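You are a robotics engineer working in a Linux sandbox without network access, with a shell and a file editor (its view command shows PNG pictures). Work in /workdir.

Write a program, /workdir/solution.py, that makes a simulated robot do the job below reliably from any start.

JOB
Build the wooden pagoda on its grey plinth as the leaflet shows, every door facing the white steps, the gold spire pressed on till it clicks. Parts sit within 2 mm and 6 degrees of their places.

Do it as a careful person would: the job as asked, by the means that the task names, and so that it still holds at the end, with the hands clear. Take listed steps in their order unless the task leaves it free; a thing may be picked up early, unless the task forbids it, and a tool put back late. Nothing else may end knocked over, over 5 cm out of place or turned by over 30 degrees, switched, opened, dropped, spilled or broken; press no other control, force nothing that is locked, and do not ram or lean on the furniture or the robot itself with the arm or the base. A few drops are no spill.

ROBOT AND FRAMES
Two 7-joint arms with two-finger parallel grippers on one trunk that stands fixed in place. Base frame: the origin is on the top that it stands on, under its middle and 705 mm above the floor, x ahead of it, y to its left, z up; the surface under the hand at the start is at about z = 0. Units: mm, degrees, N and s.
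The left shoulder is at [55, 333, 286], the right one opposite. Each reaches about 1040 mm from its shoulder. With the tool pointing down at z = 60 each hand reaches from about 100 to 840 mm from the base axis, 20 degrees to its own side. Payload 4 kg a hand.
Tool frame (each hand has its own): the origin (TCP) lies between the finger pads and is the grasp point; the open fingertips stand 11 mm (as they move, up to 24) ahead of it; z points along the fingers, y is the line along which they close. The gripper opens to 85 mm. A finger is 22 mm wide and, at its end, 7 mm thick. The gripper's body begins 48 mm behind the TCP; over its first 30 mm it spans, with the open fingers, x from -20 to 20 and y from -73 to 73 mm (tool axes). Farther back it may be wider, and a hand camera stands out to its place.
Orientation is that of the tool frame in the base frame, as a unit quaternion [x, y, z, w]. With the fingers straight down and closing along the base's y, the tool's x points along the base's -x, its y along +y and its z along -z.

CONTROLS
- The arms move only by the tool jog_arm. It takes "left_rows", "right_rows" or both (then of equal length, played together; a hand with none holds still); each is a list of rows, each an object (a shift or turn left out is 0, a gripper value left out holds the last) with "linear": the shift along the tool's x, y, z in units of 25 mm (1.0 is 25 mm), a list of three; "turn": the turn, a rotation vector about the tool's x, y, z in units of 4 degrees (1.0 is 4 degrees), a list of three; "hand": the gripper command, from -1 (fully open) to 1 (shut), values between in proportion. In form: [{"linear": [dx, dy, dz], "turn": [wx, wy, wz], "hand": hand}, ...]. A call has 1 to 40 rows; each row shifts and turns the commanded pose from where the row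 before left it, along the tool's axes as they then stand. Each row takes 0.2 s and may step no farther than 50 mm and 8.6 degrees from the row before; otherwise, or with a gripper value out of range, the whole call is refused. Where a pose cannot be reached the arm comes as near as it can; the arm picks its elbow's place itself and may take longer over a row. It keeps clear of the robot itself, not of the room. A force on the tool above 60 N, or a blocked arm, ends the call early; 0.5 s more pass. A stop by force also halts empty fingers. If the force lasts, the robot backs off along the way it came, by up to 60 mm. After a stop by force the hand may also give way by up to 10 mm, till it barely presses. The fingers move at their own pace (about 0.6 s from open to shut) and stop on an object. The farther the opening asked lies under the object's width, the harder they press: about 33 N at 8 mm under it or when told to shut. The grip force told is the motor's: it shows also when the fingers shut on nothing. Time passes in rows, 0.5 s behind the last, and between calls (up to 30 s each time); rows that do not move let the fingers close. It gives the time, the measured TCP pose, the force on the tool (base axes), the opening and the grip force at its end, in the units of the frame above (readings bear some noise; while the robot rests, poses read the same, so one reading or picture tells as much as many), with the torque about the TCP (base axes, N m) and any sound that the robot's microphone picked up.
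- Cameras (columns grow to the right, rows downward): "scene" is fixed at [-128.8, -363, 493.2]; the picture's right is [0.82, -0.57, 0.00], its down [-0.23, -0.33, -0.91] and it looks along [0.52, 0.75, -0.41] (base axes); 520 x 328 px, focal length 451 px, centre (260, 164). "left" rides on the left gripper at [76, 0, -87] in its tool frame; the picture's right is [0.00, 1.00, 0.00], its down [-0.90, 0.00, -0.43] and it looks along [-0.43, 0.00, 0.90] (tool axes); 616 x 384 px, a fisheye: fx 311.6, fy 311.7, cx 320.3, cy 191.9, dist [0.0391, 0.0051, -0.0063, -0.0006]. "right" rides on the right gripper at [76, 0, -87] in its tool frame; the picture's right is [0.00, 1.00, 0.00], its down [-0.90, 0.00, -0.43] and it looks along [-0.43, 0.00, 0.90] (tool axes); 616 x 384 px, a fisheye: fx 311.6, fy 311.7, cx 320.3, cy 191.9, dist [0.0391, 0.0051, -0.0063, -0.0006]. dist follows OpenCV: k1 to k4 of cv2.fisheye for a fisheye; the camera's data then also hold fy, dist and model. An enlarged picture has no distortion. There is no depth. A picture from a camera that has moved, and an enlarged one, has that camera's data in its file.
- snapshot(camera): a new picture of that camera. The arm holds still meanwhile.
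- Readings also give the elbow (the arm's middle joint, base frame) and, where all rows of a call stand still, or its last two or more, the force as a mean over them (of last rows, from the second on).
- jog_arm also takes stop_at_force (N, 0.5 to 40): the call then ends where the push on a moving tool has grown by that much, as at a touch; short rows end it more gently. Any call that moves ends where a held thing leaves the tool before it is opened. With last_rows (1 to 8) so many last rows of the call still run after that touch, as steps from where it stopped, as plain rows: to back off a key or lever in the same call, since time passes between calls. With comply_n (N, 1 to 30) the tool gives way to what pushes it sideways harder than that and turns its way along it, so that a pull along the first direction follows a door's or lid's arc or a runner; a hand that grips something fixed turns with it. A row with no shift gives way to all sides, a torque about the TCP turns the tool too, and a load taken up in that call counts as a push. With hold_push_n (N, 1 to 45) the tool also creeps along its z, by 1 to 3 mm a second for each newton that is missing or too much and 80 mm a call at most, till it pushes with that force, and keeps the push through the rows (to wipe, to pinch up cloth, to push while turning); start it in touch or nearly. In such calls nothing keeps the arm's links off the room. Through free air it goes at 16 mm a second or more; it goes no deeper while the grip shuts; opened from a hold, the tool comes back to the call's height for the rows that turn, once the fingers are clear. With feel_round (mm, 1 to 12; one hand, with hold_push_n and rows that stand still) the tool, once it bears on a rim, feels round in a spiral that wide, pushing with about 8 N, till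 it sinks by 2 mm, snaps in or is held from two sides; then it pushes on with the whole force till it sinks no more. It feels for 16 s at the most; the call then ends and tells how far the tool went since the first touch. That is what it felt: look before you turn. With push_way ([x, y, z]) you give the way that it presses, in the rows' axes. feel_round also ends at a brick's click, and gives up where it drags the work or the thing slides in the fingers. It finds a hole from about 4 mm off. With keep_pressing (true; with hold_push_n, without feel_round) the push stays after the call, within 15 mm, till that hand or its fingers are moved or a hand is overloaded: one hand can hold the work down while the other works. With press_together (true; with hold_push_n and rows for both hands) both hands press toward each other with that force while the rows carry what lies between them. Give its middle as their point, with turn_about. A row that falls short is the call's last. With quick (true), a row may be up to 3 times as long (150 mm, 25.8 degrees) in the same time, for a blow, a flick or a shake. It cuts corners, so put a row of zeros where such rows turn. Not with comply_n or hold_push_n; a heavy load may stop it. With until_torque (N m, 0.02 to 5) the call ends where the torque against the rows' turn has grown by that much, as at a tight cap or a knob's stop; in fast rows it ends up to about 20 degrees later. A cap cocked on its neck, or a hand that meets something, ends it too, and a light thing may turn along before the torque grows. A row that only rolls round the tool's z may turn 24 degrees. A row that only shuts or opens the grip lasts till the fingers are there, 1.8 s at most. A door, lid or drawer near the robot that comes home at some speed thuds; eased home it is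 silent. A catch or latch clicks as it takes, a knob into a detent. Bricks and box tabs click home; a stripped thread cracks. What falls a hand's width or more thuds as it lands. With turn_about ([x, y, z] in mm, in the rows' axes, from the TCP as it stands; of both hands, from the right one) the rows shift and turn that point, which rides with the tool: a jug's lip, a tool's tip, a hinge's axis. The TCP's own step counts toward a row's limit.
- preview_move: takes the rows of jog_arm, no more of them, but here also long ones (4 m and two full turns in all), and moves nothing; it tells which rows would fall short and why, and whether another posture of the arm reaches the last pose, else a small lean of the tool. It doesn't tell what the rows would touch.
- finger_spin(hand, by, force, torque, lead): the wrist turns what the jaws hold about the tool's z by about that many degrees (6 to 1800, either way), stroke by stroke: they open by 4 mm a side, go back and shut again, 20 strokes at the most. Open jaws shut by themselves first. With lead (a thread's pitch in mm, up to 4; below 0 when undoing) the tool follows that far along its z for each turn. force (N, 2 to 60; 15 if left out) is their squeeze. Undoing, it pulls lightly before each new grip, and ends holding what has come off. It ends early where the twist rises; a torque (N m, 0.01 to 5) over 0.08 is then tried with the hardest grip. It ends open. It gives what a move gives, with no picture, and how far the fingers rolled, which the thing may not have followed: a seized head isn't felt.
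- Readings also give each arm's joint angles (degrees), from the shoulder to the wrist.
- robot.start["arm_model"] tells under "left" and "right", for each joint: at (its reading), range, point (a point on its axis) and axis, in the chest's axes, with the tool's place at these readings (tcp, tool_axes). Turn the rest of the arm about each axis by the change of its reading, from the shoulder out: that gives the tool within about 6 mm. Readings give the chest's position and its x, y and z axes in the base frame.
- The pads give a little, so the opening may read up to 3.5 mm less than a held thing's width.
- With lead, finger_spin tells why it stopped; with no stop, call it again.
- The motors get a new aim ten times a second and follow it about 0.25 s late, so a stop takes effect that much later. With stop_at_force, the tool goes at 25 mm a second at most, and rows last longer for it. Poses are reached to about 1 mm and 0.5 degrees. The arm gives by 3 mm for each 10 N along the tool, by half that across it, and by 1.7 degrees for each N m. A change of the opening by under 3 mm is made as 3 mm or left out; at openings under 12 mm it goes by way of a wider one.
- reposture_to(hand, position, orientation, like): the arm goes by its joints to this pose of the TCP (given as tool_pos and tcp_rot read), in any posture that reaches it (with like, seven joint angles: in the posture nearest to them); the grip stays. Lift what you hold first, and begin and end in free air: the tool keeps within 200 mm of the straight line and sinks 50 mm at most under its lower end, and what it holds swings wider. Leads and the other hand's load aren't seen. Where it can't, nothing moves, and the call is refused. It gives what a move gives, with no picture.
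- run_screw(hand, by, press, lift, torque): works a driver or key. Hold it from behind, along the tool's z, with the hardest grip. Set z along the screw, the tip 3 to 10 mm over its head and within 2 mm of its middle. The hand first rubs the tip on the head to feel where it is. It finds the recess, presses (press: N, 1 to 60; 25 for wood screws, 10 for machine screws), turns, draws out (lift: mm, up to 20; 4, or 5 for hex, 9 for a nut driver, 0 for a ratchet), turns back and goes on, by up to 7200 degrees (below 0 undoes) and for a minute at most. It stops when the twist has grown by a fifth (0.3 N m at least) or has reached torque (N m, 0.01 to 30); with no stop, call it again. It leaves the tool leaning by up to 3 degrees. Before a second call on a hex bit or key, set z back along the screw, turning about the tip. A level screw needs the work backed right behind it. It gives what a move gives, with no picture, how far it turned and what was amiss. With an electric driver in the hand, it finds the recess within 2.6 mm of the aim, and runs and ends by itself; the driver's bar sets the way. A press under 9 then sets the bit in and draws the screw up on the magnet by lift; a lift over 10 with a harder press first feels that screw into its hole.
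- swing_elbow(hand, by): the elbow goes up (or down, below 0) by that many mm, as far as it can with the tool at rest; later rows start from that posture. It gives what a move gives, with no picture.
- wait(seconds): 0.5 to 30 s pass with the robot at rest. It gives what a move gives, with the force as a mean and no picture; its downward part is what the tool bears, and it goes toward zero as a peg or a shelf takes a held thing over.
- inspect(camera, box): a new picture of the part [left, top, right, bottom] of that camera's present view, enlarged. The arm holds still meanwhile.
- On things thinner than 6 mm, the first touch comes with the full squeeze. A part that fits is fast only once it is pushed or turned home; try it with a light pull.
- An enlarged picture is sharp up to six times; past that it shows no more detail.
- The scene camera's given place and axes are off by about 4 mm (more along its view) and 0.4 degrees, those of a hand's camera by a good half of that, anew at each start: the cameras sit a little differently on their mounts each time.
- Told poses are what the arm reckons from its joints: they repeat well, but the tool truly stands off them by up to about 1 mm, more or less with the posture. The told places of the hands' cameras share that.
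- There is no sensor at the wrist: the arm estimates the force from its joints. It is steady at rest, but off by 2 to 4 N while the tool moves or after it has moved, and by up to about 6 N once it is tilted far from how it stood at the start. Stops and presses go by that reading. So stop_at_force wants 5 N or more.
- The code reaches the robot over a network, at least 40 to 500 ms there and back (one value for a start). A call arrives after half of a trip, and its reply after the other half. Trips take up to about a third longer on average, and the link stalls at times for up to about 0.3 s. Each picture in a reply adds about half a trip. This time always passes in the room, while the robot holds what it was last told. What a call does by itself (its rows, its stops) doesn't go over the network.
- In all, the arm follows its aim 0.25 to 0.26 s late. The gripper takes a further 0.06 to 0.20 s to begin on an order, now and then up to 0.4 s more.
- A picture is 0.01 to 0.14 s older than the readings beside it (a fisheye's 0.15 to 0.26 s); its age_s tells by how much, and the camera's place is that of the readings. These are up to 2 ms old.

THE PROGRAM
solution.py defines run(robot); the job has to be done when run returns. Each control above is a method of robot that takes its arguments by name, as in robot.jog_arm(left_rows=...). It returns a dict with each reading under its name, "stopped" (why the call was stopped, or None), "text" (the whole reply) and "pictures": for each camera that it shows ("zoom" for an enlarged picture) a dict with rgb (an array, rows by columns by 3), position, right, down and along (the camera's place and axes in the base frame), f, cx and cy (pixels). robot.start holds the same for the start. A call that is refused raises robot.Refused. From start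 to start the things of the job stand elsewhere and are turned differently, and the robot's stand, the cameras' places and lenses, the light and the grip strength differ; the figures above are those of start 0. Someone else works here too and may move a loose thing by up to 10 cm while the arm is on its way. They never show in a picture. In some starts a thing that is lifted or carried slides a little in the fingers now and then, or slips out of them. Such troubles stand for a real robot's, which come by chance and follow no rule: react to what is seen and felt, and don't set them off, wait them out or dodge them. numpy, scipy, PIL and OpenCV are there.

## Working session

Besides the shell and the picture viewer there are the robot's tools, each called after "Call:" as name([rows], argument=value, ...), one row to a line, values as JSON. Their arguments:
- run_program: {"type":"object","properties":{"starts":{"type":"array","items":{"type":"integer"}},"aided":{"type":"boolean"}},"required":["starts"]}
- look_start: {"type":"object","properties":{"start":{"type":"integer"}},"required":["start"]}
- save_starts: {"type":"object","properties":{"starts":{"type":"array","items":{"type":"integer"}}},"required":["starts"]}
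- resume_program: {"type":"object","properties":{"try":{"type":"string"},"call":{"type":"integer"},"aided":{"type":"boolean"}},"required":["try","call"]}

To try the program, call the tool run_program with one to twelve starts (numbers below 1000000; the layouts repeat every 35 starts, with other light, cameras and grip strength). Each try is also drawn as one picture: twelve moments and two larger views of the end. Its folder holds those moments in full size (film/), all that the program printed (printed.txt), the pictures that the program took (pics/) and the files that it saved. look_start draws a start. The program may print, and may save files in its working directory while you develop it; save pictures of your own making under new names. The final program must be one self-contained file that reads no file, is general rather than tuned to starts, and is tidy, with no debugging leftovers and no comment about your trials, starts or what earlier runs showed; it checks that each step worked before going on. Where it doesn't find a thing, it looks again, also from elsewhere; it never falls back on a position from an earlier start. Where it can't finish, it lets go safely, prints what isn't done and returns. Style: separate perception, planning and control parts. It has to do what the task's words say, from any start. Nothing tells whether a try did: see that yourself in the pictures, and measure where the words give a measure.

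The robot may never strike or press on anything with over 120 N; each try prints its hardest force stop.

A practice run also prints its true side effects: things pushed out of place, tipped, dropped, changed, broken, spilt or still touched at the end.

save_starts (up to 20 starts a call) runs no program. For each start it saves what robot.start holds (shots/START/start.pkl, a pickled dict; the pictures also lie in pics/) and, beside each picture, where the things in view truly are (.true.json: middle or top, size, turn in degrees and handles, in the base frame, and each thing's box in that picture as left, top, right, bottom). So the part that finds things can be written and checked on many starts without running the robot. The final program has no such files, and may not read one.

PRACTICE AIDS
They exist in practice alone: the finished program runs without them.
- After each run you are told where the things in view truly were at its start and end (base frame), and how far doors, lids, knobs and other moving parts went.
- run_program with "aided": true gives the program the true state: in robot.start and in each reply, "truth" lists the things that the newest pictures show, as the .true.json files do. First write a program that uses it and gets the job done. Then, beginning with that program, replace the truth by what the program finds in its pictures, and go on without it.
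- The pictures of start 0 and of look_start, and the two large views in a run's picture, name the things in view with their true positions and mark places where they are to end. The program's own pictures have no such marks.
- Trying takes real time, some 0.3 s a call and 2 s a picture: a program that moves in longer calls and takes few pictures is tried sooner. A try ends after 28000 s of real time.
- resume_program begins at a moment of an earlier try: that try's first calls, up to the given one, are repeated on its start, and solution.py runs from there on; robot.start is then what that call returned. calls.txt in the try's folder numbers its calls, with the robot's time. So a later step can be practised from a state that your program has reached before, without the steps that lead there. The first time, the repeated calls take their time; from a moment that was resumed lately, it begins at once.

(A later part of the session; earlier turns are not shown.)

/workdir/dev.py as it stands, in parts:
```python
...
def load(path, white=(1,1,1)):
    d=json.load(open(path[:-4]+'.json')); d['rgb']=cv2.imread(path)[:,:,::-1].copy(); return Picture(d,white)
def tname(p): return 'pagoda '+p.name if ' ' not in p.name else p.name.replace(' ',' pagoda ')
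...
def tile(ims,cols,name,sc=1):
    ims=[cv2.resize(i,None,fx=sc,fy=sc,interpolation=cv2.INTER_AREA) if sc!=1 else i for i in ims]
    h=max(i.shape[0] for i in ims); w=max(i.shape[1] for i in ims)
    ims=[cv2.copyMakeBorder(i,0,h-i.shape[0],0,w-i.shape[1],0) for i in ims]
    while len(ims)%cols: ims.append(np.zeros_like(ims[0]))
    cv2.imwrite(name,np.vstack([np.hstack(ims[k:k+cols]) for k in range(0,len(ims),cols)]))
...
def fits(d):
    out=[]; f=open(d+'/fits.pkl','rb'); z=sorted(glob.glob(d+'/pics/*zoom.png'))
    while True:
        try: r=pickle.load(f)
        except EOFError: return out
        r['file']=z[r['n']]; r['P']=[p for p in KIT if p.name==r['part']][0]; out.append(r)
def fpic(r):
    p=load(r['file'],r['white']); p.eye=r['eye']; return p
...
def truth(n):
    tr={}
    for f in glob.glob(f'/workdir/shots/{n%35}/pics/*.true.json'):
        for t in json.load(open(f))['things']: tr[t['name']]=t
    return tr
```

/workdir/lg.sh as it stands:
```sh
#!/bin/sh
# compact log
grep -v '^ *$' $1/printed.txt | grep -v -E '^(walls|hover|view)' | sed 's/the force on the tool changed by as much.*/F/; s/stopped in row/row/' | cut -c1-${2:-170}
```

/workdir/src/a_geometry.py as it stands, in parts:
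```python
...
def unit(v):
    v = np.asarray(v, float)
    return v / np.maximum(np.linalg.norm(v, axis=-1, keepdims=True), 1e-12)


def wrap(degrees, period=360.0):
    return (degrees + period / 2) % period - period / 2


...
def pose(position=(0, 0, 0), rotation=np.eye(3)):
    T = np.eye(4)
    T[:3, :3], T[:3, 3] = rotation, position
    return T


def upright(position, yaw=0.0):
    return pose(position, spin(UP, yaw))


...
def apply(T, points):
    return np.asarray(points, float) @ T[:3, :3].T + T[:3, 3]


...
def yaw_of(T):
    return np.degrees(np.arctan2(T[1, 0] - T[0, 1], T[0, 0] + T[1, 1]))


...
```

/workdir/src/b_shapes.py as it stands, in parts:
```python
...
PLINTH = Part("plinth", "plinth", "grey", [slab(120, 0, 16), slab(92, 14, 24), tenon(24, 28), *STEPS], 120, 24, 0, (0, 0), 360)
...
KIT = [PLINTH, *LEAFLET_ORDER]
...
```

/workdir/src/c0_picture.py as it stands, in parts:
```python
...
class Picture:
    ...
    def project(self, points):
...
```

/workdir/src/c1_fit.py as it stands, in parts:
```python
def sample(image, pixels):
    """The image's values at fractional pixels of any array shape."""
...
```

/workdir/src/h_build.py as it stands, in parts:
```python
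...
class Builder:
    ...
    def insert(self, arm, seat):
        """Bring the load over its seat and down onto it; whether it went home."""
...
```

```bash
cd /workdir && cat src/c2_find.py src/d_kinematics.py z_debug.py; cat dev.py ed.py
```

```text
@functools.cache
def skin_of(part):
    """Surface points of a part, their normals, and which of them have its main colour."""
    skins = [solid.skin(part.width / 13) for solid in part.solids]
    coloured = [np.full(len(points), solid.colour in (part.colour, "white")) for solid, (points, _) in zip(part.solids, skins)]
    return *(np.vstack(column) for column in zip(*skins)), np.concatenate(coloured)


def colour_pattern(part, T, eye):
    """Points that should show the part's colour, and points on and around it that should not."""
    eye = apply(inverse(T), eye)
    points, normals, coloured = skin_of(part)
    facing = (unit(eye - points) * normals).sum(1)
    seen = facing > 0.25 + 0.75 * (np.arange(len(points)) * 0.618034 % 1)
    seen &= ~hidden(eye, points, [(part.solids + part.extras, np.eye(4))])
    rims = []
    for solid in part.solids:
        rim, directions = solid.outline(eye, part.width / 12)
        across = unit(np.cross(directions, rim - eye))
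        rims.append(rim + across * np.sign((across * (rim - solid.middle)).sum(1))[:, None] * (1.5 + 0.03 * part.width))
    rim = np.vstack(rims)
    rim = rim[~hidden(eye, eye + 2 * (rim - eye), [(part.solids, np.eye(4))], 1.0)]
    return apply(T, points[seen & coloured]), apply(T, np.vstack([points[seen & ~coloured], rim]))


def colour_scores(picture, part, T, shifts, covers=()):
    """How well the part's colour pattern matches at each shift of its pose; 1 is perfect."""
    coloured, plain = colour_pattern(part, T, picture.eye)
    backdrop = [([solid for solid in solids if solid.colour == part.colour], place) for solids, place in covers]
    means = []
    for points in coloured, plain[~hidden(picture.eye, 3 * plain - 2 * picture.eye, backdrop, 1.0)]:
        points = points[~hidden(picture.eye, points, covers, 1.0)]
        pixels = picture.project(points + np.reshape(shifts, (-1, 1, 3)))
        shown = picture.inside(pixels)
        means.append((sample(picture.colours[part.colour], pixels) * shown).sum(1) / np.maximum(shown.sum(1), 0.5 * len(points) + 1))
    return means[0] - means[1]


def match_colour(picture, part, guess, radius, yaws=(0,), covers=()):
    """The best score and pose among level shifts and turns of the guess."""
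    step = max(1.0, part.width / 20, radius / 12)
    line = np.arange(-np.ceil(radius / step), np.ceil(radius / step) + 1) * step
    shifts = np.array([(x, y, 0) for x in line for y in line])
    middle, best = apply(guess, part.middle), (-1.0, guess)
    for yaw in yaws:
        T = upright(middle, yaw) @ upright(-middle) @ guess
        scores = colour_scores(picture, part, T, shifts, covers) - 0.01 * np.linalg.norm(shifts, axis=1) / max(radius, 1)
        best = max(best, (scores.max(), shifted(T, shifts[scores.argmax()])), key=lambda found: found[0])
    return best


def all_yaws(part, T):
    """The turns about the vertical that give a part in this pose a new look."""
    period = part.period if tilt_of(T) < 5 else 360
    return np.arange(0, max(period, 1), 10)


def colour_patches(picture, part, level, covers, cell=1.5):
    """Middles and half sizes of the patches that could be the part, on a map of the level within reach."""
    mask = (picture.colours[part.colour] > 0.5).astype(np.uint8)
    for solids, T in covers:
        for solid in solids:
            if solid.colour in (part.colour, "wood"):
                grown = solid.corners + 4 * unit(solid.corners - solid.middle)
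                cv2.fillConvexPoly(mask, cv2.convexHull(picture.project(apply(T, grown)).clip(-9999, 9999).astype(np.int32)), 0)
    frame = picture.on_level(list(itertools.product((0, picture.width), (0, picture.height))), level)[:, :2]
    low, high = (np.clip(corner, *WORK_AREA) for corner in (frame.min(0), frame.max(0)))
    grid = np.stack(np.broadcast_arrays(*np.meshgrid(*(np.arange(a, b + cell, cell) for a, b in zip(low, high))), level), -1)
    pixels = picture.project(grid)
    mask = sample(mask, pixels) * picture.inside(pixels, 0)
    gap, speck = (np.ones((2 * int(size / cell) + 1,) * 2, np.uint8) for size in (5 if part.extras else 2, part.width / 11))
    mask = cv2.morphologyEx(cv2.morphologyEx(mask, cv2.MORPH_CLOSE, gap), cv2.MORPH_OPEN, speck)
    for contour in cv2.findContours(mask, cv2.RETR_LIST, cv2.CHAIN_APPROX_SIMPLE)[0]:
        if 0.4 < cv2.contourArea(cv2.convexHull(contour)) * (cell / part.width) ** 2 < 6:
            outline = grid[contour[:, 0, 1], contour[:, 0, 0]]
            yield (outline.min(0) + outline.max(0)) / 2, np.ptp(outline, axis=0).max() / 2


def lying(part, tip, roll=0.0, floor=TRAY_FLOOR):
    """The part at rest on the floor, tipped by an angle over an edge or, with a roll, a corner."""
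    T = pose(rotation=spin((1, 0, 0), tip) @ spin(UP, roll))
    return shifted(T, UP * (floor - part.foot(T)))


def fallen_stances(part, floor):
    """The ways in which a part may lie after a fall."""
    return [lying(part, tip, roll, floor) for tip in (0, 15, 30, 50, 70, 90, 115, 145, 180)
            for roll in ((0, 45) if part.period and tip % 90 else (0,))]


def set_in_line(part, stance, eye, point):
    """The part in this stance with its middle on the line of sight through a point."""
    middle = apply(stance, part.middle)
    return shifted(stance, eye + (point - eye) * (middle[2] - eye[2]) / (point[2] - eye[2]) - middle)


def matches(picture, part, stances, point, radius, covers):
    """Colour scores and rough poses near a line of sight, for each stance and quarter turn; the best first."""
    found = []
    for stance in stances:
        guess, yaws = set_in_line(part, stance, picture.eye, point), all_yaws(part, stance)
        found += [match_colour(picture, part, guess, radius, quarter, covers)
                  for quarter in np.array_split(yaws, max(1, len(yaws) // 9))]
    return sorted(found, key=lambda match: -match[0])


def candidates(picture, part, stances, covers):
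    """Scores and rough poses of all that looks like the part in one of these stances."""
    found = [matches(picture, part, stances, middle, 8 + max(0, half - part.width / 2) * 0.7, covers)[0]
             for middle, half in colour_patches(picture, part, part.foot(stances[0]) + part.height / 3, covers)]
    return sorted((match for match in found if match[0] > 0.4), key=lambda match: -match[0])


@dataclass
class Sighting:
    pose: np.ndarray
    colour: float
    agreement: float
    coverage: float

    @property
    def quality(self):
        return self.colour + self.agreement

    @property
    def good(self):
        return self.colour > 0.35 and self.agreement > 0.65 and self.quality > 1.35 and self.coverage > 0.35


def best_of(sightings):
    return max(sightings, key=lambda sighting: sighting.quality)


def judge(picture, part, guess, doubt, covers, axes=np.eye(3), reach=5.0):
    """Fit the part's outline from the guess, and rate the result."""
    fit = fit_edges(picture, part.solids, guess, doubt, covers, part.extras, reach, axes)
    return Sighting(fit.pose, colour_scores(picture, part, fit.pose, np.zeros(3), covers)[0], fit.agreement, fit.coverage)


def measure(picture, part, guess, doubt, covers, axes=np.eye(3)):
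    """The part's pose near the guess; a doubtful fit is tried again from poses round it."""
    best = best_of(judge(picture, part, guess, doubt, covers, axes, reach) for reach in (5.0, 1.5))
    scatter = np.random.default_rng(0).normal(size=(60, 6)) * doubt @ np.kron(np.eye(2), axes).T
    for spread in (1.5, 0.5):
        if best.agreement > 0.9:
            break
        starts = [nudged(guess, part.middle, spread * change) for change in scatter]
        starts.sort(key=lambda T: -colour_scores(picture, part, T, np.zeros(3), covers)[0])
        best = best_of([best, *(judge(picture, part, T, doubt, covers, axes) for T in starts[:3]),
                        judge(picture, part, best.pose, doubt, covers, axes, 1.5)])
        guess = best.pose
    return best


def recognise(picture, part, stances, point, doubt, covers):
    """The best sighting of the part near a line of sight, in one of these stances and turned in any way."""
    best = best_of(judge(picture, part, T, doubt, covers) for _, T in matches(picture, part, stances, point, 14, covers)[:10])
    return best_of([best, measure(picture, part, best.pose, doubt, covers)]) if best.quality > 1 else best


def steps_show(picture, T):
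    """Whether the plinth in this pose has its pale steps at its front."""
    def brightness(ys, z):
        points = apply(T, [(x, y, z) for x in np.linspace(-14, 14, 8) for y in ys])
        return np.log(np.median(sample(picture.rgb, picture.project(points))) + 2)

    return brightness((-50, -47, -44), 19.5) - brightness((-35, -32, -29), 24) > 0.1


def wall_kinds(picture, part, T, covers=()):
    """'door', 'window' or None for a storey's front, right, back and left wall."""
    kinds = []
    for yaw in (0, 90, 180, 270):
        wall = T @ upright((0, 0, 0), yaw) @ pose((0, -part.width / 2, 0))

        def patch(xs, zs):
            return apply(wall, [(x * part.width, 0, z) for x in xs for z in zs])

        across = np.linspace(-0.1, 0.1, 9)
        patches = patch(across, (4, 5.5, 7)), patch(across, np.linspace(14, 21, 8)), patch((-0.38, 0.38), np.linspace(6, 26, 8))
        points = np.vstack(patches)
        facing = unit(picture.eye - wall[:3, 3]) @ -wall[:3, 1]
        if facing < 0.17 or hidden(picture.eye, points, covers, 1.0).any() or not picture.inside(picture.project(points)).all():
            kinds.append(None)
            continue
        foot, middle, side = (np.log(sample(picture.rgb, picture.project(p)).mean(0) + 2) for p in patches)
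        foot, middle = foot - side, middle - side
        if foot[0] < -0.25 and middle[0] < -0.25:
            kinds.append("door")
        elif foot[0] > -0.2 and middle[1] > 0.3 and middle[0] > -0.05:
            kinds.append("window")
        else:
            kinds.append(None)
    return kinds


def read_fingers(picture, tool, opening):
    """From the open pads: the camera's misplacement (tool axes) and the colour of grey."""
    fit = max((fit_edges(picture, pads(opening), tool @ pose((0, 0, depth)), [4, 4, 4, 0, 0, 0]) for depth in (-4, 0, 4)),
              key=lambda found: found.agreement)
    tip = fingertip(opening)
    sides = [(10.8, s * (opening / 2 + y), tip - back) for s in (-1, 1) for y in (3.5, 4.5, 5.5) for back in range(7, 33)]
    white = sample(picture.rgb, picture.project(apply(fit.pose, sides))).mean(0)
    return fit.agreement, -apply(inverse(tool), fit.pose[:3, 3]), white


# ======================================================================
# Planning
# ======================================================================
OPEN = 85.0
GRIP_PLAY = 16.0        # how much wider than a part the fingers come and go
LOOK_HEIGHT = 70.0      # how far over a grasp the hand stops to look
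MOUNTING_LEAN = 35      # the most that the hand leans against a part that it mounts
WRIST_ROLL = 140.0      # beyond this roll the arm would swing its elbow out


class Kinematics:
    """One arm's chain of joints; the upper arm's roll selects the posture."""

    def __init__(self, model, chest):
        self.points = apply(chest, model["point"])
        self.axes = unit(np.array(model["axis"]) @ chest[:3, :3].T)
        self.tool = chest @ pose(model["tcp"], Rotation.from_matrix(np.array(model["tool_axes"]).T).as_matrix())
        self.low, self.high = np.array(model["range"], float).T
        for j, angle in enumerate(model["at"]):
            R = spin(self.axes[j], -angle)
            undo = pose(self.points[j] - R @ self.points[j], R)
            self.points[j + 1:] = apply(undo, self.points[j + 1:])
            self.axes[j + 1:] = self.axes[j + 1:] @ R.T
            self.tool = undo @ self.tool
        self.shoulder = self._foot(0, self.points[1])
        self.wrist = self._foot(4, self.points[5])

    def _foot(self, j, point):
        return self.points[j] + self.axes[j] * ((point - self.points[j]) @ self.axes[j])

    def forward(self, q):
        """Joint points (n, 7, 3) and tool poses (n, 4, 4) for joint angles (n, 7)."""
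        q = np.atleast_2d(q)
        T = np.tile(np.eye(4), (len(q), 1, 1))
        points = np.empty((len(q), 7, 3))
        for j in range(7):
            points[:, j] = T[:, :3, :3] @ self.points[j] + T[:, :3, 3]
            step = np.tile(np.eye(4), (len(q), 1, 1))
            step[:, :3, :3] = spin(self.axes[j], q[:, j])
            step[:, :3, 3] = self.points[j] - step[:, :3, :3] @ self.points[j]
            T = T @ step
        return points, T @ self.tool

    @staticmethod
    def _angle(axis, a, b):
        a, b = (v - (v @ axis)[..., None] * axis for v in (a, b))
        return np.degrees(np.arctan2(np.cross(a, b) @ axis, (a * b).sum(-1)))

    def _angle_pair(self, j, a, b, side):
        """Angles of the square joints j and j + 1 that carry vector a to vector b."""
        first, second = self.axes[j], self.axes[j + 1]
        u, v = b @ first, a @ second
        w = side * np.sqrt((b * b).sum(-1) - u * u - v * v)
        between = u[..., None] * first + v[..., None] * second + w[..., None] * np.cross(first, second)
        return self._angle(first, between, b), self._angle(second, a, between)

    def solve(self, tools, roll=0.0):
        """Elbow-up joint angles (n, 7) for tool poses (n, 4, 4); NaN out of reach."""
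        tools = np.asarray(tools).reshape(-1, 4, 4)
        A, P = self.axes, self.points
        q = np.zeros((len(tools), 7))
        q[:, 2] = roll
        reach = tools[:, :3, :3] @ apply(inverse(self.tool), self.wrist) + tools[:, :3, 3] - self.shoulder
        upper = spin(A[2], -q[:, 2]) @ (self.shoulder - P[2]) + P[2] - P[3]
        fore = self.wrist - P[3]
        with np.errstate(invalid="ignore"):
            aside = (upper - fore) @ A[3]
            a, b = (np.sqrt((v * v).sum(-1) - (v @ A[3]) ** 2) for v in (upper, fore))
            inner = np.arccos((a * a + b * b + aside ** 2 - (reach ** 2).sum(-1)) / (2 * a * b))
            q[:, 3] = wrap(self._angle(A[3], fore, upper) - np.degrees(inner))
            bent = spin(A[3], q[:, 3]) @ fore + P[3] - P[2]
            rolled = (spin(A[2], q[:, 2]) @ bent[..., None])[..., 0] + P[2] - self.shoulder
            q[:, 0], q[:, 1] = self._angle_pair(0, rolled, reach, np.sign(np.cross(A[0], A[1])[0]))
            arm = spin(A[0], q[:, 0]) @ spin(A[1], q[:, 1]) @ spin(A[2], q[:, 2]) @ spin(A[3], q[:, 3])
            rest = arm.transpose(0, 2, 1) @ tools[:, :3, :3] @ self.tool[:3, :3].T
            side = np.sign(np.cross(A[4], A[5])[0] * A[6][2])
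            q[:, 4], q[:, 5] = self._angle_pair(4, np.tile(A[6], (len(q), 1)), rest @ A[6], side)
            last = (spin(A[4], q[:, 4]) @ spin(A[5], q[:, 5])).transpose(0, 2, 1) @ rest
            q[:, 6] = self._angle(A[6], A[5], last @ A[5])
        return q

    def slack(self, q):
        """Degrees left to the nearest joint limit; negative out of reach."""
        return np.nan_to_num(np.minimum(q - self.low, self.high - q).min(-1), nan=-99.0)

import pickle, sys, time
_measure = measure


def measure(picture, part, guess, doubt, covers, axes=np.eye(3)):
    s = _measure(picture, part, guess, doubt, covers, axes)
    pickle.dump(dict(n=picture.number, eye=picture.eye, white=picture.white, part=part.name, guess=guess, pose=s.pose, doubt=doubt, axes=axes,
                     who=sys._getframe(1).f_code.co_name, tool=picture.tool, opening=picture.opening, q=(s.colour, s.agreement, s.coverage)), open("fits.pkl", "ab"))
    return s


_picture = Arm.picture
_pictures = [0]


def _numbered(self, box):
    p = _picture(self, box)
    p.number, p.white, p.tool, p.opening = _pictures[0], self.white, self.tool, self.opening
    _pictures[0] += 1
    return p


Arm.picture = _numbered
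_run = run


def run(robot):
    try:
        _run(robot)
    except Setback as e:
        print("SETBACK", e)
    print("cpu", round(time.process_time()))
    print("\n" * 3 + " " * 2000)
import json, glob, pickle, os, sys
exec(''.join(open(f).read() for f in sorted(glob.glob('/workdir/src/[a-e]*.py'))))
np.set_printoptions(precision=2,suppress=True,linewidth=170)
def load(path, white=(1,1,1)):
    d=json.load(open(path[:-4]+'.json')); d['rgb']=cv2.imread(path)[:,:,::-1].copy(); return Picture(d,white)
def tname(p): return 'pagoda '+p.name if ' ' not in p.name else p.name.replace(' ',' pagoda ')
def tpose(p,t):
    T=upright([*t['centre'][:2],t['foot_top_z'][0]],t['yaw'])
    return T@pose((0,4.5,0)) if p is PLINTH else T
def tool_of(pic):
    A=np.array([[0,1,0],[-0.9026,0,-0.4305],[-0.4305,0,0.9026]]).T
    R=pic.axes@A.T
    return pose(pic.eye-R@[76,0,-87],R)
def overlay(pic,bodies,covers=(),k=1,gain=None):
    im=pic.rgb[:,:,::-1].astype(float); im=np.clip(im*(gain or 110/im.mean()),0,255).astype(np.uint8)
    im=cv2.resize(im,None,fx=k,fy=k,interpolation=cv2.INTER_CUBIC)
    for solids,T in bodies:
        P,N,_=visible_outline(pic,solids,T,covers,(),1.0)
        for u,v in pic.project(P): cv2.circle(im,(int(round((u+.5)*k-.5)),int(round((v+.5)*k-.5))),0,(255,255,0),1)
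    return im
def tile(ims,cols,name,sc=1):
    ims=[cv2.resize(i,None,fx=sc,fy=sc,interpolation=cv2.INTER_AREA) if sc!=1 else i for i in ims]
    h=max(i.shape[0] for i in ims); w=max(i.shape[1] for i in ims)
    ims=[cv2.copyMakeBorder(i,0,h-i.shape[0],0,w-i.shape[1],0) for i in ims]
    while len(ims)%cols: ims.append(np.zeros_like(ims[0]))
    cv2.imwrite(name,np.vstack([np.hstack(ims[k:k+cols]) for k in range(0,len(ims),cols)]))
SURV=sorted(glob.glob('/workdir/runs/00[89]_start*'))
def survey_zooms(d):
    tr=json.load(open(d+'/truth.json')); names=sorted(n for n in tr if 'pagoda' in n)
    for k,n in enumerate(names):
        p=[q for q in KIT if tname(q)==n][0]
        yield p,load(sorted(glob.glob(d+'/pics/*zoom.png'))[6+k]),tpose(p,tr[n])
def calib(path):
    pic=load(path); return read_fingers(pic,tool_of(pic),85.2)
def loadc(path,cal):
    pic=load(path,cal[2]); pic.eye=pic.eye+tool_of(pic)[:3,:3]@cal[1]; return pic
def fits(d):
    out=[]; f=open(d+'/fits.pkl','rb'); z=sorted(glob.glob(d+'/pics/*zoom.png'))
    while True:
        try: r=pickle.load(f)
        except EOFError: return out
        r['file']=z[r['n']]; r['P']=[p for p in KIT if p.name==r['part']][0]; out.append(r)
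def fpic(r):
    p=load(r['file'],r['white']); p.eye=r['eye']; return p
def fover(r,T=None):
    im=overlay(fpic(r),[(r['P'].solids,r['pose'] if T is None else T)]); cv2.putText(im,f"{r['n']} {r['who']} {r['part']}",(4,16),0,0.55,(255,255,255),1); return im
def truth(n):
    tr={}
    for f in glob.glob(f'/workdir/shots/{n%35}/pics/*.true.json'):
        for t in json.load(open(f))['things']: tr[t['name']]=t
    return tr
def sub(path, old, new, count=1):
    s=open(path).read(); assert old in s,(path,old); open(path,'w').write(s.replace(old,new,count))
def cut(path, first, nxt, new):
    s=open(path).read(); a=s.index(first); b=s.index(nxt,a+1) if nxt else len(s); open(path,'w').write(s[:a]+new+s[b:])
```

```bash
cd /workdir && ls runs | tail -12; ./lg.sh runs/017_start2 150 | tail -50; cat runs/017_start2/calls.txt | tail -8 | cut -c1-220
```

```text
014_start13
015_start1
015_start2
015_start29
015_start30
016_start1
017_start2
017_start3
017_start30
017_start4
017_start5
017_start6
plan large roof left lean -7
located large roof [[278.7 825.5   3.9] y2.0 t0.3 c0.99 a0.90 v1.00] change [-1.2 -2.6  1. ]
before closing [[278.6 825.4   3.9] y2.0 t0.2 c0.95 a0.88 v0.85] change [-0.1 -0.1  0. ] tool off [ 0.1 -0.3  0.2]
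held large roof [[279.4 825.6  34.2] y2.2 t0.2 c0.97 a0.90 v0.78] change [-0.5 -0.7 -1. ] [ 0.3 -0.5 -0.2]
located large storey [[205.2 481.8  22.2] y-162.5 t0.0 c0.98 a1.00 v0.86] change [ 0.9 -0.4  0.6]
held large roof [[131.  521.  120.4] y17.6 t0.5 c0.97 a0.98 v0.76] change [ 0.6  0.2 -0.5] [-0.3  0.3 -0. ]
held large roof [[206.1 481.7  76.5] y17.4 t0.2 c0.93 a0.96 v0.82] change [ 0.  -0.1 -0.1] [-0.  -0.1  0.3]
  reply 118.4 None row 4 (left hand): F
lowered large roof [-0.73  0.76  8.15] row 4 (left hand): 
felt [ 0.7  -0.22  0.34]
located large roof [[205.8 480.9  56.7] y17.8 t0.4 c0.96 a0.98 v1.00] change [-0.1 -0.7  0.2]
SEATED large roof [ 0.6 -1.   0.5] 0.3
located medium storey [[198.7 334.3   3.9] y3.6 t0.2 c0.45 a0.99 v1.00] change [ 0.8 -2.6  0.6]
plan medium storey left lean -28
located medium storey [[198.4 336.3   4.1] y-176.3 t0.1 c0.66 a1.00 v1.00] change [-0.3  2.   0.2]
before closing [[198.5 336.2   4.8] y-176.3 t0.0 c0.30 a1.00 v1.00] change [ 0.1 -0.1  0.7] tool off [ 0.2 -1.1 -0.9]
Setback: the medium storey is not between the fingers.
plan medium storey right lean -28
located medium storey [[199.3 337.4   4.8] y-176.1 t0.1 c0.97 a1.00 v1.00] change [0.9 1.1 0.7]
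before closing [[198.7 337.4   5. ] y-176.1 t0.1 c0.96 a1.00 v1.00] change [-0.6  0.   0.1] tool off [-0.4  0.6  0. ]
held medium storey [[198.7 338.1  34.8] y-176.0 t1.5 c0.97 a1.00 v0.80] change [ 0.7  0.2 -0.1] [-0.1  1.5 -0.3]
located large roof [[205.7 482.   57.1] y-161.9 t0.2 c1.00 a1.00 v0.87] change [-0.1  1.2  0.4]
held medium storey [[205.  418.6 119.9] y-162.2 t1.3 c0.97 a0.96 v0.84] change [-1.  -0.   2.7] [ 0.1  1.2 -0.2]
held medium storey [[205.5 482.1 103.9] y-161.6 t0.3 c0.97 a0.99 v0.84] change [ 0.4 -0.1 -0.5] [ 0.3 -0.1  0. ]
  reply 193.7 None row 13 (right hand): F
lowered medium storey [ 0.13 -0.32  0.87] row 13 (right hand)
located medium storey [[205.8 482.   84. ] y-162.1 t0.3 c0.96 a1.00 v1.00] change [-0.1  0.3  0.1]
SEATED medium storey [ 0. -0.  1.] -0.2
plan medium roof left lean -7
Setback: there is no clear way for the right arm.
plan medium roof left lean -7
Setback: there is no clear way for the right arm.
plan medium roof left lean -7
Setback: there is no clear way for the right arm.
plan medium roof left lean -7
Setback: there is no clear way for the right arm.
plan medium roof left lean -7
Setback: there is no clear way for the right arm.
plan medium roof left lean -7
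Setback: there is no clear way for the right arm.
plan medium roof left lean -7
Setback: there is no clear way for the right arm.
plan medium roof left lean -7
Setback: there is no clear way for the right arm.
plan medium roof left lean -7
Setback: there is no clear way for the right arm.
plan medium roof left lean -7
Setback: there is no clear way for the right arm.
SETBACK there is no clear way for the right arm
cpu 31
97 188.4 s jog_arm
98 188.6 s inspect
99 190.4 s jog_arm
100 193.7 s jog_arm
101 194.9 s jog_arm
102 196.2 s jog_arm
103 197.3 s jog_arm
104 197.5 s inspect
```

```bash
cd /workdir && for s in 3 5 30; do echo == $s; grep -n -B12 "was not seen" runs/017_start$s/printed.txt | cut -c1-150; done
```

```text
== 3
53-located large roof [[228.9 311.2  57.1] y24.2 t0.3 c0.94 a0.88 v1.00] change [-0.5 -0.1 -0.3]
54-SEATED large roof [-1.1 -0.6  0.9] -0.1
55-located medium storey [[238.4 166.6   4. ] y8.0 t0.1 c0.92 a1.00 v1.00] change [ 4.6  1.6 -0.3]
56-walls medium storey [None, 'window', None, 'window']
57-located medium storey [[237.5 166.9   4.3] y8.0 t0.1 c0.81 a1.00 v1.00] change [-1.   0.3  0.2]
58-walls medium storey [None, 'window', None, 'window']
59-located medium storey [[236.7 166.3   3.9] y7.8 t0.2 c0.83 a0.99 v1.00] change [-0.7 -0.6 -0.4]
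60-walls medium storey [None, 'window', None, 'window']
61-located medium storey [[235.4 166.3   3.7] y8.0 t0.0 c0.81 a1.00 v1.00] change [-1.3 -0.  -0.1]
62-walls medium storey [None, 'window', None, 'window']
63-located medium storey [[236.4 167.1   4. ] y7.7 t0.1 c0.82 a0.99 v1.00] change [1.  0.8 0.3]
64-walls medium storey [None, 'window', None, 'window']
65:Setback: the door of the medium storey was not seen.
66-located medium storey [[237.6 167.9   3.8] y7.8 t0.1 c0.81 a0.98 v1.00] change [ 1.2  0.7 -0.2]
67-walls medium storey [None, 'window', None, 'window']
68-located medium storey [[235.  166.5   3.7] y8.1 t0.1 c0.68 a1.00 v1.00] change [-2.6 -1.3 -0.2]
69-walls medium storey [None, 'window', None, 'window']
70-located medium storey [[236.4 167.2   4.3] y8.0 t0.2 c0.81 a1.00 v1.00] change [1.4 0.6 0.6]
71-walls medium storey [None, 'window', None, 'window']
72-located medium storey [[237.3 167.    4.2] y8.0 t0.1 c0.79 a1.00 v1.00] change [ 0.9 -0.2 -0.1]
73-walls medium storey [None, 'window', None, 'window']
74-located medium storey [[238.7 167.2   3.5] y8.0 t0.1 c0.80 a1.00 v1.00] change [ 1.4  0.3 -0.7]
75-walls medium storey [None, 'window', None, 'window']
76:Setback: the door of the medium storey was not seen.
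== 5
41-located large roof [[232.5 394.6  56.9] y33.1 t0.2 c0.95 a1.00 v1.00] change [ 0.5 -0.1 -0.7]
42-SEATED large roof [ 0.4 -0.1  0.2] 0.0
43-located medium storey [[235.9 221.9   3.8] y12.7 t0.1 c0.86 a1.00 v1.00] change [1.1 3.5 2.6]
44-walls medium storey [None, 'window', None, 'window']
45-located medium storey [[235.3 221.6   3.6] y12.6 t0.1 c0.83 a0.96 v1.00] change [-0.6 -0.3 -0.2]
46-walls medium storey [None, 'window', None, 'window']
47-located medium storey [[234.7 221.2   4. ] y12.4 t0.2 c0.83 a0.99 v1.00] change [-0.6 -0.4  0.3]
48-walls medium storey [None, 'window', None, 'window']
49-located medium storey [[234.4 220.8   4. ] y12.7 t0.1 c0.73 a1.00 v1.00] change [-0.3 -0.4  0.1]
50-walls medium storey [None, 'window', None, 'window']
51-located medium storey [[233.9 222.3   3.5] y12.8 t0.1 c0.83 a0.91 v1.00] change [-0.5  1.6 -0.6]
52-walls medium storey [None, 'window', None, 'window']
53:Setback: the door of the medium storey was not seen.
== 30
97-located medium roof [[228.1 488.  116.9] y-0.6 t0.4 c0.98 a1.00 v1.00] change [ 0.2 -0.2 -0.3]
98-SEATED medium roof [ 0.7 -0.2 -0.5] -0.0
99-located small storey [[188.2 243.1   2.9] y80.3 t0.2 c0.59 a1.00 v1.00] change [-2.  -1.9  0.1]
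100-walls small storey ['window', 'window', None, None]
101-located small storey [[188.8 244.9   3.5] y80.3 t0.2 c0.90 a1.00 v1.00] change [0.6 1.7 0.6]
102-walls small storey ['window', 'window', None, None]
103-located small storey [[189.1 244.8   3.8] y80.3 t0.1 c0.91 a1.00 v1.00] change [ 0.3 -0.1  0.3]
104-walls small storey ['window', 'window', None, None]
105-located small storey [[188.6 245.    3.2] y80.3 t0.2 c0.91 a1.00 v1.00] change [-0.5  0.3 -0.6]
106-walls small storey ['window', 'window', None, None]
107-located small storey [[189.2 244.3   3.8] y80.4 t0.1 c0.94 a0.99 v1.00] change [ 0.5 -0.7  0.6]
108-walls small storey ['window', 'window', None, None]
109:Setback: the door of the small storey was not seen.
```

```bash
cd /workdir && cat > t8.py <<'E'
from dev import *
ims=[]
for d,name in (('runs/017_start3','medium storey'),('runs/017_start5','medium storey'),('runs/017_start30','small storey')):
    F=[r for r in fits(d) if r['part']==name and r['who']=='locate'][:7]
    for r in F[:6]:
        pic=fpic(r); T=r['pose']; part=r['P']
        out=[]
        for yaw in (0,90,180,270):
            wall = T @ upright((0, 0, 0), yaw) @ pose((0, -part.width / 2, 0))
            patch=lambda xs,zs: apply(wall, [(x * part.width, 0, z) for x in xs for z in zs])
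            across = np.linspace(-0.1, 0.1, 9)
            patches = patch(across, (4, 5.5, 7)), patch(across, np.linspace(14, 21, 8)), patch((-0.38, 0.38), np.linspace(6, 26, 8))
            facing = unit(pic.eye - wall[:3, 3]) @ -wall[:3, 1]
            if facing>0.17:
                foot, middle, side = (np.log(sample(pic.rgb, pic.project(p)).mean(0) + 2) for p in patches)
                out.append((yaw,round(facing,2),(foot-side).round(2).tolist(),(middle-side).round(2).tolist(),side.round(1).tolist()))
        print(d[-7:],r['n'],[(a,b,np.round(c,2),np.round(e,2),np.round(f,1)) for a,b,c,e,f in out])
        im=cv2.imread(r['file']); ims.append(cv2.resize(im,(260,260)))
tile(ims,6,'v.png')
E
python t8.py | sed 's/array//g; s/np.float64//g'
```

```text
_start3 32 [(0, (0.41), ([-0.36, -0.1 , -0.2 ]), ([0.15, 0.73, 0.89]), ([4.3, 3.3, 2.9])), (270, (0.31), ([-0.16, -0.  , -0.01]), ([0.31, 0.92, 1.15]), ([4.5, 3.6, 3.3]))]
_start3 33 [(0, (0.55), ([-0.39, -0.31, -0.62]), ([0.21, 0.98, 1.18]), ([4.3, 3.2, 2.8]))]
_start3 34 [(0, (0.42), ([-0.38, -0.26, -0.42]), ([0.21, 0.88, 1.1 ]), ([4.3, 3.2, 2.8]))]
_start3 35 [(0, (0.29), ([-0.36, -0.18, -0.36]), ([0.16, 0.68, 0.85]), ([4.4, 3.5, 3.2])), (90, (0.42), ([-0.21, -0.27, -0.33]), ([0.34, 0.88, 1.04]), ([4.2, 3.3, 2.7]))]
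_start3 36 [(0, (0.6), ([-0.44, -0.34, -0.6 ]), ([0.23, 1.03, 1.2 ]), ([4.3, 3.1, 2.7]))]
_start3 37 [(0, (0.62), ([-0.41, -0.33, -0.59]), ([0.19, 1.03, 1.22]), ([4.2, 3. , 2.6]))]
_start5 27 [(0, (0.38), ([-0.45, -0.35, -0.52]), ([0.28, 1.05, 1.3 ]), ([4.2, 3.1, 2.7])), (270, (0.33), ([-0.13,  0.04, -0.01]), ([0.33, 1.06, 1.31]), ([4.4, 3.4, 3. ]))]
_start5 28 [(0, (0.53), ([-0.47, -0.4 , -0.53]), ([0.27, 1.15, 1.42]), ([4.2, 3. , 2.6]))]
_start5 29 [(0, (0.51), ([-0.46, -0.37, -0.51]), ([0.29, 1.19, 1.46]), ([4.2, 3. , 2.6]))]
_start5 30 [(0, (0.32), ([-0.42, -0.26, -0.41]), ([0.25, 0.96, 1.2 ]), ([4.2, 3.2, 2.8])), (90, (0.38), ([-0.17, -0.18, -0.22]), ([0.29, 0.97, 1.21]), ([3.9, 2.9, 2.2]))]
_start5 31 [(0, (0.61), ([-0.47, -0.49, -0.74]), ([0.3 , 1.19, 1.4 ]), ([4.2, 3. , 2.7]))]
_start5 32 [(0, (0.59), ([-0.46, -0.41, -0.54]), ([0.3 , 1.24, 1.52]), ([4.2, 2.9, 2.5]))]
start30 53 [(0, (0.42), ([-0.13, -0.04, -0.06]), ([0.29, 1.02, 1.39]), ([3.9, 2.8, 2.2])), (90, (0.43), ([-0.13, -0.13, -0.19]), ([0.29, 1.06, 1.36]), ([4.2, 3. , 2.5]))]
start30 54 [(0, (0.26), ([-0.13, -0.08, -0.11]), ([0.2 , 0.59, 0.77]), ([4.1, 3.4, 2.9])), (270, (0.34), ([-0.22, -0.1 , -0.11]), ([0.34, 1.17, 1.38]), ([4.6, 3.5, 3.2]))]
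start30 55 [(270, (0.45), ([-0.23, -0.12, -0.12]), ([0.32, 1.2 , 1.37]), ([4.6, 3.4, 3.1]))]
start30 56 [(0, (0.19), ([-0.09, -0.03, -0.02]), ([0.13, 0.41, 0.54]), ([4.2, 3.6, 3.2])), (270, (0.38), ([-0.24, -0.12, -0.13]), ([0.35, 1.23, 1.43]), ([4.6, 3.4, 3.1]))]
start30 57 [(270, (0.42), ([-0.24, -0.09, -0.09]), ([0.35, 1.29, 1.49]), ([4.6, 3.4, 3. ]))]
start30 58 [(0, (0.23), ([-0.13, -0.1 , -0.17]), ([0.16, 0.48, 0.65]), ([4.1, 3.4, 3. ])), (270, (0.43), ([-0.25, -0.13, -0.14]), ([0.37, 1.31, 1.53]), ([4.5, 3.3, 3. ]))]
```

View /workdir/v.png

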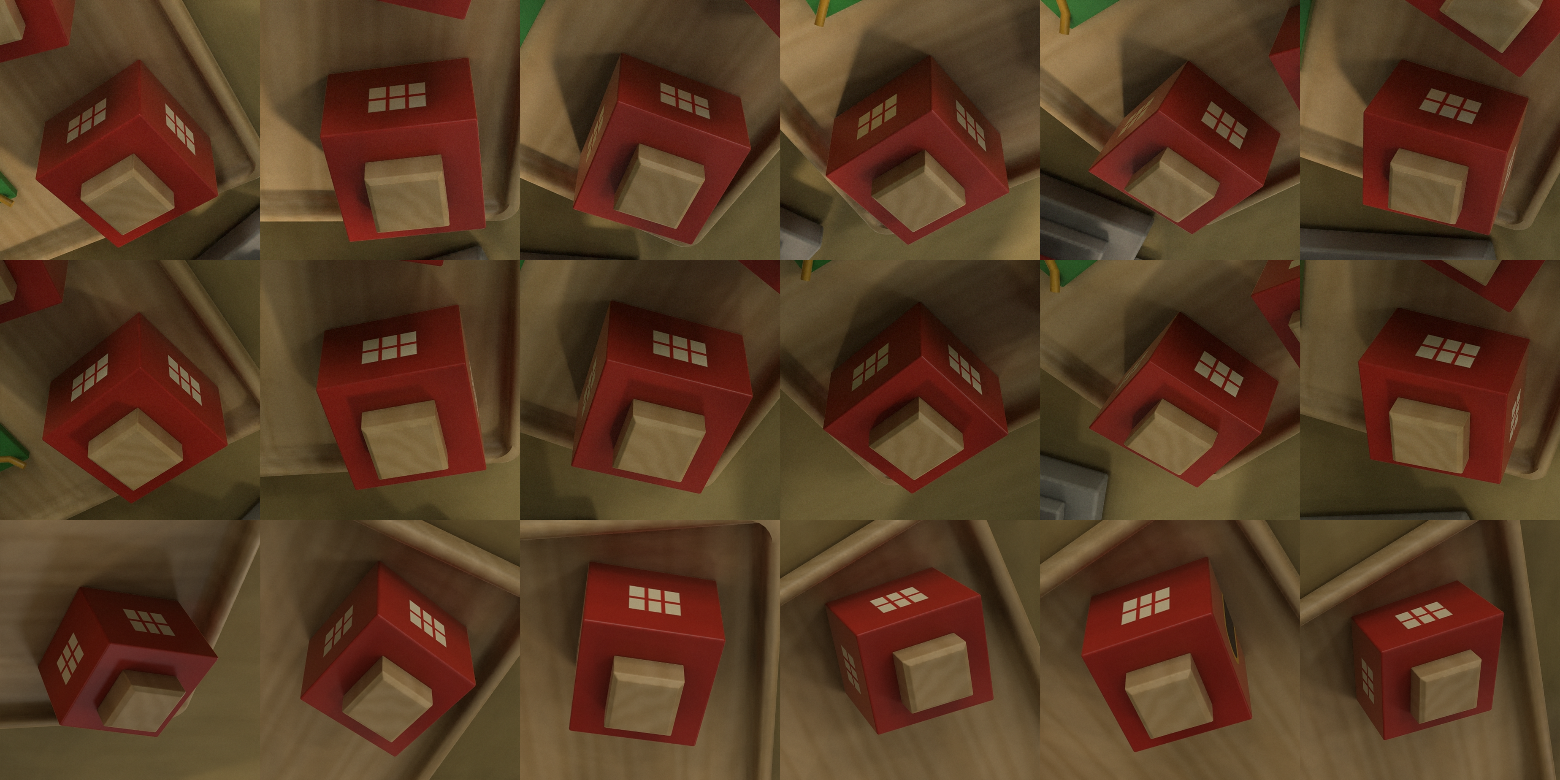

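```bash
cd /workdir && cat > t8.py <<'E'
from dev import *
import re
rows=[]
for d in sorted(glob.glob('runs/01[3-9]_start*')+glob.glob('runs/0[2-9]*_start*')):
    if not os.path.exists(d+'/fits.pkl'): continue
    n=int(d.split('start')[1]); tr=truth(n)
    try: F=fits(d)
    except Exception as e: print(d,e); continue
    for r in F:
        part=r['P']
        if part.kind!='storey' or r['who'] not in('locate','recognise') or r['q'][1]<0.8: continue
        t=tr.get(tname(part))
        if t is None: continue
        T=r['pose']
        if T[2,3]>15: yaw0=tr[tname(PLINTH)]['yaw']
        elif np.linalg.norm(T[:2,3]-t['centre'][:2])<8: yaw0=t['yaw']
        else: continue
        if abs(wrap(yaw_of(T)-yaw0,90))>4: continue
        pic=fpic(r)
        for yaw in (0,90,180,270):
            wall = T @ upright((0, 0, 0), yaw) @ pose((0, -part.width / 2, 0))
            facing = unit(pic.eye - wall[:3, 3]) @ -wall[:3, 1]
            if facing<0.12: continue
            def col(xs,zs): return np.log(sample(pic.rgb,pic.project(apply(wall, [(x * part.width, 0, z) for x in xs for z in zs]))).mean(0)+2)
            across = np.linspace(-0.1, 0.1, 9)
            foot,mid=(col(across,zs)-col((-0.4,-0.36,0.36,0.4),zs) for zs in ((4,5.5,7),np.linspace(14,21,8)))
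            rows.append((abs(wrap(yaw_of(wall)-yaw0))<10,facing,*foot,*mid,n,r['n'],T[2,3]))
R=np.array(rows); np.save('walls.npy',R)
for door in (1,0):
    for lo,hi in ((0.12,0.17),(0.17,0.25),(0.25,0.35),(0.35,1)):
        S=R[(R[:,0]==door)&(R[:,1]>lo)&(R[:,1]<=hi)]
        if len(S): print('door' if door else 'wind',lo,len(S),'footR',np.percentile(S[:,2],[0,10,50,90,100]),'midR',np.percentile(S[:,5],[0,10,50,90,100]),'midG',np.percentile(S[:,6],[0,10,50,90,100]))
E
python t8.py
```

```text
door 0.12 3 footR [-0.83 -0.82 -0.79 -0.78 -0.77] midR [-0.67 -0.67 -0.66 -0.61 -0.59] midG [-0.22 -0.2  -0.1  -0.07 -0.06]
door 0.17 3 footR [-0.95 -0.93 -0.86 -0.83 -0.82] midR [-0.95 -0.95 -0.92 -0.91 -0.9 ] midG [-0.45 -0.43 -0.34 -0.17 -0.12]
door 0.25 17 footR [-1.3  -1.13 -0.94 -0.85 -0.76] midR [-1.26 -1.21 -1.06 -0.98 -0.93] midG [-0.49 -0.48 -0.32 -0.24 -0.17]
door 0.35 20 footR [-1.2  -1.15 -1.09 -0.96 -0.93] midR [-1.32 -1.26 -1.18 -1.06 -1.03] midG [-0.48 -0.38 -0.31 -0.24 -0.21]
wind 0.12 22 footR [-0.38 -0.15 -0.05  0.01  0.1 ] midR [0.03 0.1  0.17 0.21 0.25] midG [0.19 0.37 0.55 0.67 0.78]
wind 0.17 36 footR [-0.3  -0.06 -0.02  0.03  0.06] midR [0.1  0.16 0.21 0.26 0.32] midG [0.4  0.52 0.65 0.84 1.  ]
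wind 0.25 63 footR [-0.29 -0.09 -0.01  0.01  0.11] midR [0.03 0.18 0.24 0.3  0.34] midG [0.05 0.63 0.83 1.09 1.17]
wind 0.35 91 footR [-0.32 -0.23 -0.03  0.02  0.08] midR [0.14 0.21 0.28 0.33 0.43] midG [0.74 0.91 1.09 1.23 1.3 ]
```

```bash
cd /workdir && cat t5.py; ls runs/017_start2; python - <<'E'
import pickle
s=pickle.load(open('/workdir/shots/2/start.pkl','rb')); print(s.keys())
E
python - <<'E'
import sys; sys.path.insert(0,'/workdir')
from dev import *
for n in range(35):
    t=truth(n); print(n, [np.round(t[tname(p)]['centre'][:2]).astype(int).tolist() if tname(p) in t else None for p in KIT], round(t[tname(PLINTH)]['yaw']))
E
```

```text
# offline planning test on all layouts
exec(open("dev.py").read()); exec("".join(open(f).read() for f in sorted(glob.glob("src/[f-h]*.py"))))
import time
class R: Refused=ValueError
def truth(n):
    tr={}
    for f in glob.glob(f'shots/{n}/pics/*.true.json'):
        for t in json.load(open(f))['things']: tr[t['name']]=t
    return tr
def setq(arm,q): arm.joints=np.array(q,float); arm.tool=arm.kinematics.forward(q)[1][0]
for n in map(int,sys.argv[1:]) if sys.argv[1:] else range(35):
    r=R(); r.start=pickle.load(open(f'shots/{n}/start.pkl','rb')); b=Builder(r); tr=truth(n); t0=time.time()
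    if any(tname(p) not in tr for p in KIT): print(n,'incomplete'); continue
    for p in KIT: b.room.note(p,tpose(p,tr[tname(p)]))
    b.note_tower(); out=[]
    for p in LEAFLET_ORDER: b.room.spots[p]=b.places[p]
    for p in LEAFLET_ORDER:
        for a in b.arms: setq(a,a.resting); a.opening=85; a.load=None
        seat=b.seat(); seats=seats_like(p,seat); via=''
        arm,load=plan_transfer(b.room,p,seats)
        if arm is None:
            arm,load=plan_transfer(b.room,p,*b.stopovers(p,b.places[p])); via='via'
            if arm: 
                arm.load=load; b.places[p]=plan_goal(b.room,arm,*b.stopovers(p,b.places[p])); arm.load=None
                arm,load=plan_transfer(b.room,p,seats)
        if arm:
            pick=load.tool_for(b.places[p]); r1=plan_route(b.room,arm,raised(pick,70))
            del b.places[p]; arm.load=load; arm.opening=p.grip_width; setq(arm,arm.kinematics.solve(raised(pick,30))[0])
            tool=load.tool_for(plan_goal(b.room,arm,seats))
            r2=plan_route(b.room,arm,raised(tool,40))
            b.places[p]=seat; arm.load=None; arm.opening=85; setq(arm,arm.kinematics.solve(raised(tool,70))[0])
            r3=plan_route(b.room,arm,arm.kinematics.forward(arm.resting)[1][0],arm.resting)
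            out.append(f"{via}{arm.name[0]}{180-tilt_of(load.grip):.0f}"+''.join('' if x else f'!{k}' for k,x in enumerate((r1,r2,r3)))+(f"^{r2[0]:.0f},{r2[2]:.0f}" if r2 else ''))
        else: out.append('NONE')
        b.places[p]=seat; b.tower.append(p)
    print(n,' '.join(f'{o:11s}' for o in out),round(time.time()-t0,1),flush=True)
calls.txt
film
film.png
fits.pkl
pics
printed.txt
solution.py
dict_keys(['stopped', 'text', 'clock', 'left_tool_pos', 'left_tcp_rot', 'left_ft_force', 'left_wrist_torque', 'left_gripper_width', 'left_gripper_force', 'left_joint angles', 'left_elbow', 'right_tool_pos', 'right_tcp_rot', 'right_ft_force', 'right_wrist_torque', 'right_gripper_width', 'right_gripper_force', 'right_joint angles', 'right_elbow', 'chest position', 'chest axes', 'pictures', 'arm_model'])
0 [[318, 366], [179, 549], [235, 683], [182, 201], [286, 172], [191, 118], [279, 560], [146, 639]] -15
1 [[310, -35], [213, 199], [304, 313], [260, -227], [360, -267], [260, -311], [312, 182], [206, 295]] 61
2 [[203, 488], [190, 712], [280, 826], [199, 337], [296, 290], [193, 253], [289, 695], [182, 808]] -162
3 [[226, 309], [227, 585], [324, 693], [237, 165], [337, 125], [237, 81], [325, 562], [226, 681]] -66
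4 [[376, 478], [243, 655], [325, 775], [240, 271], [347, 261], [264, 190], [343, 645], [229, 750]] 0
5 [[236, 397], [246, 588], [325, 710], [235, 221], [338, 189], [242, 137], [346, 581], [230, 683]] 123
6 [[323, -86], [229, 195], [321, 308], [253, -230], [351, -274], [249, -314], [328, 177], [223, 291]] 89
7 [[354, -53], [198, 206], [315, 292], [270, -204], [372, -238], [275, -288], [289, 164], [216, 300]] -100
8 [[328, -70], [246, 188], [332, 306], [267, -227], [367, -266], [268, -311], [346, 175], [235, 284]] 63
9 [[306, 367], [232, 561], [294, 692], [279, 229], [379, 191], [280, 145], [332, 567], [203, 652]] -180
10 [[232, -82], [182, 113], [261, 235], [226, -236], [325, -279], [224, -320], [282, 105], [166, 207]] 107
11 [[239, -34], [247, 173], [320, 299], [248, -187], [347, -230], [245, -271], [347, 170], [226, 267]] 170
12 [[345, -52], [206, 191], [293, 308], [273, -212], [371, -257], [269, -296], [306, 177], [196, 286]] -142
13 [[284, -40], [243, 155], [325, 275], [253, -231], [357, -258], [264, -315], [343, 145], [229, 250]] -33
14 [[238, 381], [228, 594], [289, 726], [231, 226], [332, 189], [234, 142], [328, 601], [198, 686]] -24
15 [[327, 437], [196, 703], [300, 804], [243, 281], [342, 238], [241, 197], [292, 673], [201, 799]] 31
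16 [[236, 410], [238, 602], [291, 737], [281, 247], [382, 210], [284, 163], [338, 615], [203, 692]] 151
17 [[231, -75], [235, 190], [299, 321], [266, -234], [366, -276], [265, -318], [336, 195], [208, 282]] -122
18 [[274, 445], [191, 655], [258, 784], [181, 288], [283, 255], [187, 204], [292, 657], [166, 748]] -114
19 [[250, -57], [227, 204], [325, 311], [244, -234], [346, -267], [249, -317], [325, 180], [226, 300]] 135
20 [[322, 366], [245, 643], [330, 761], [242, 224], [342, 185], [243, 140], [345, 631], [234, 739]] -92
21 [[238, 427], [240, 662], [309, 790], [234, 265], [336, 230], [238, 181], [341, 663], [216, 755]] 60
22 [[295, 491], [191, 683], [263, 810], [192, 335], [290, 291], [188, 251], [292, 682], [169, 777]] -137
23 [[301, -68], [233, 163], [320, 279], [251, -232], [352, -271], [252, -316], [332, 148], [223, 258]] -50
24 [[265, 252], [190, 496], [304, 586], [233, 68], [340, 53], [253, -14], [282, 457], [205, 591]] -24
25 [[342, -36], [246, 148], [326, 269], [265, -200], [362, -247], [260, -284], [346, 139], [231, 243]] 136
26 [[334, -63], [196, 204], [303, 302], [257, -212], [356, -253], [256, -296], [291, 172], [204, 300]] 148
27 [[278, -56], [242, 189], [306, 319], [245, -229], [350, -254], [257, -312], [343, 193], [215, 281]] 147
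28 [[261, 364], [238, 598], [306, 727], [252, 219], [351, 176], [250, 135], [338, 600], [213, 691]] 111
29 [[215, 335], [189, 557], [256, 686], [187, 165], [287, 125], [187, 81], [289, 559], [164, 650]] 170
30 [[226, 483], [182, 702], [257, 826], [183, 328], [285, 296], [189, 245], [282, 697], [163, 796]] -1
31 [[203, -93], [183, 121], [269, 238], [175, -260], [279, -288], [185, -343], [282, 108], [172, 217]] 120
32 [[302, -61], [237, 148], [329, 260], [262, -219], [364, -253], [266, -303], [336, 129], [231, 243]] -42
33 [[354, 460], [217, 691], [317, 796], [240, 295], [336, 247], [233, 211], [314, 665], [218, 787]] -172
34 [[282, 473], [235, 694], [309, 818], [247, 314], [348, 276], [249, 230], [335, 690], [215, 788]] 155
```

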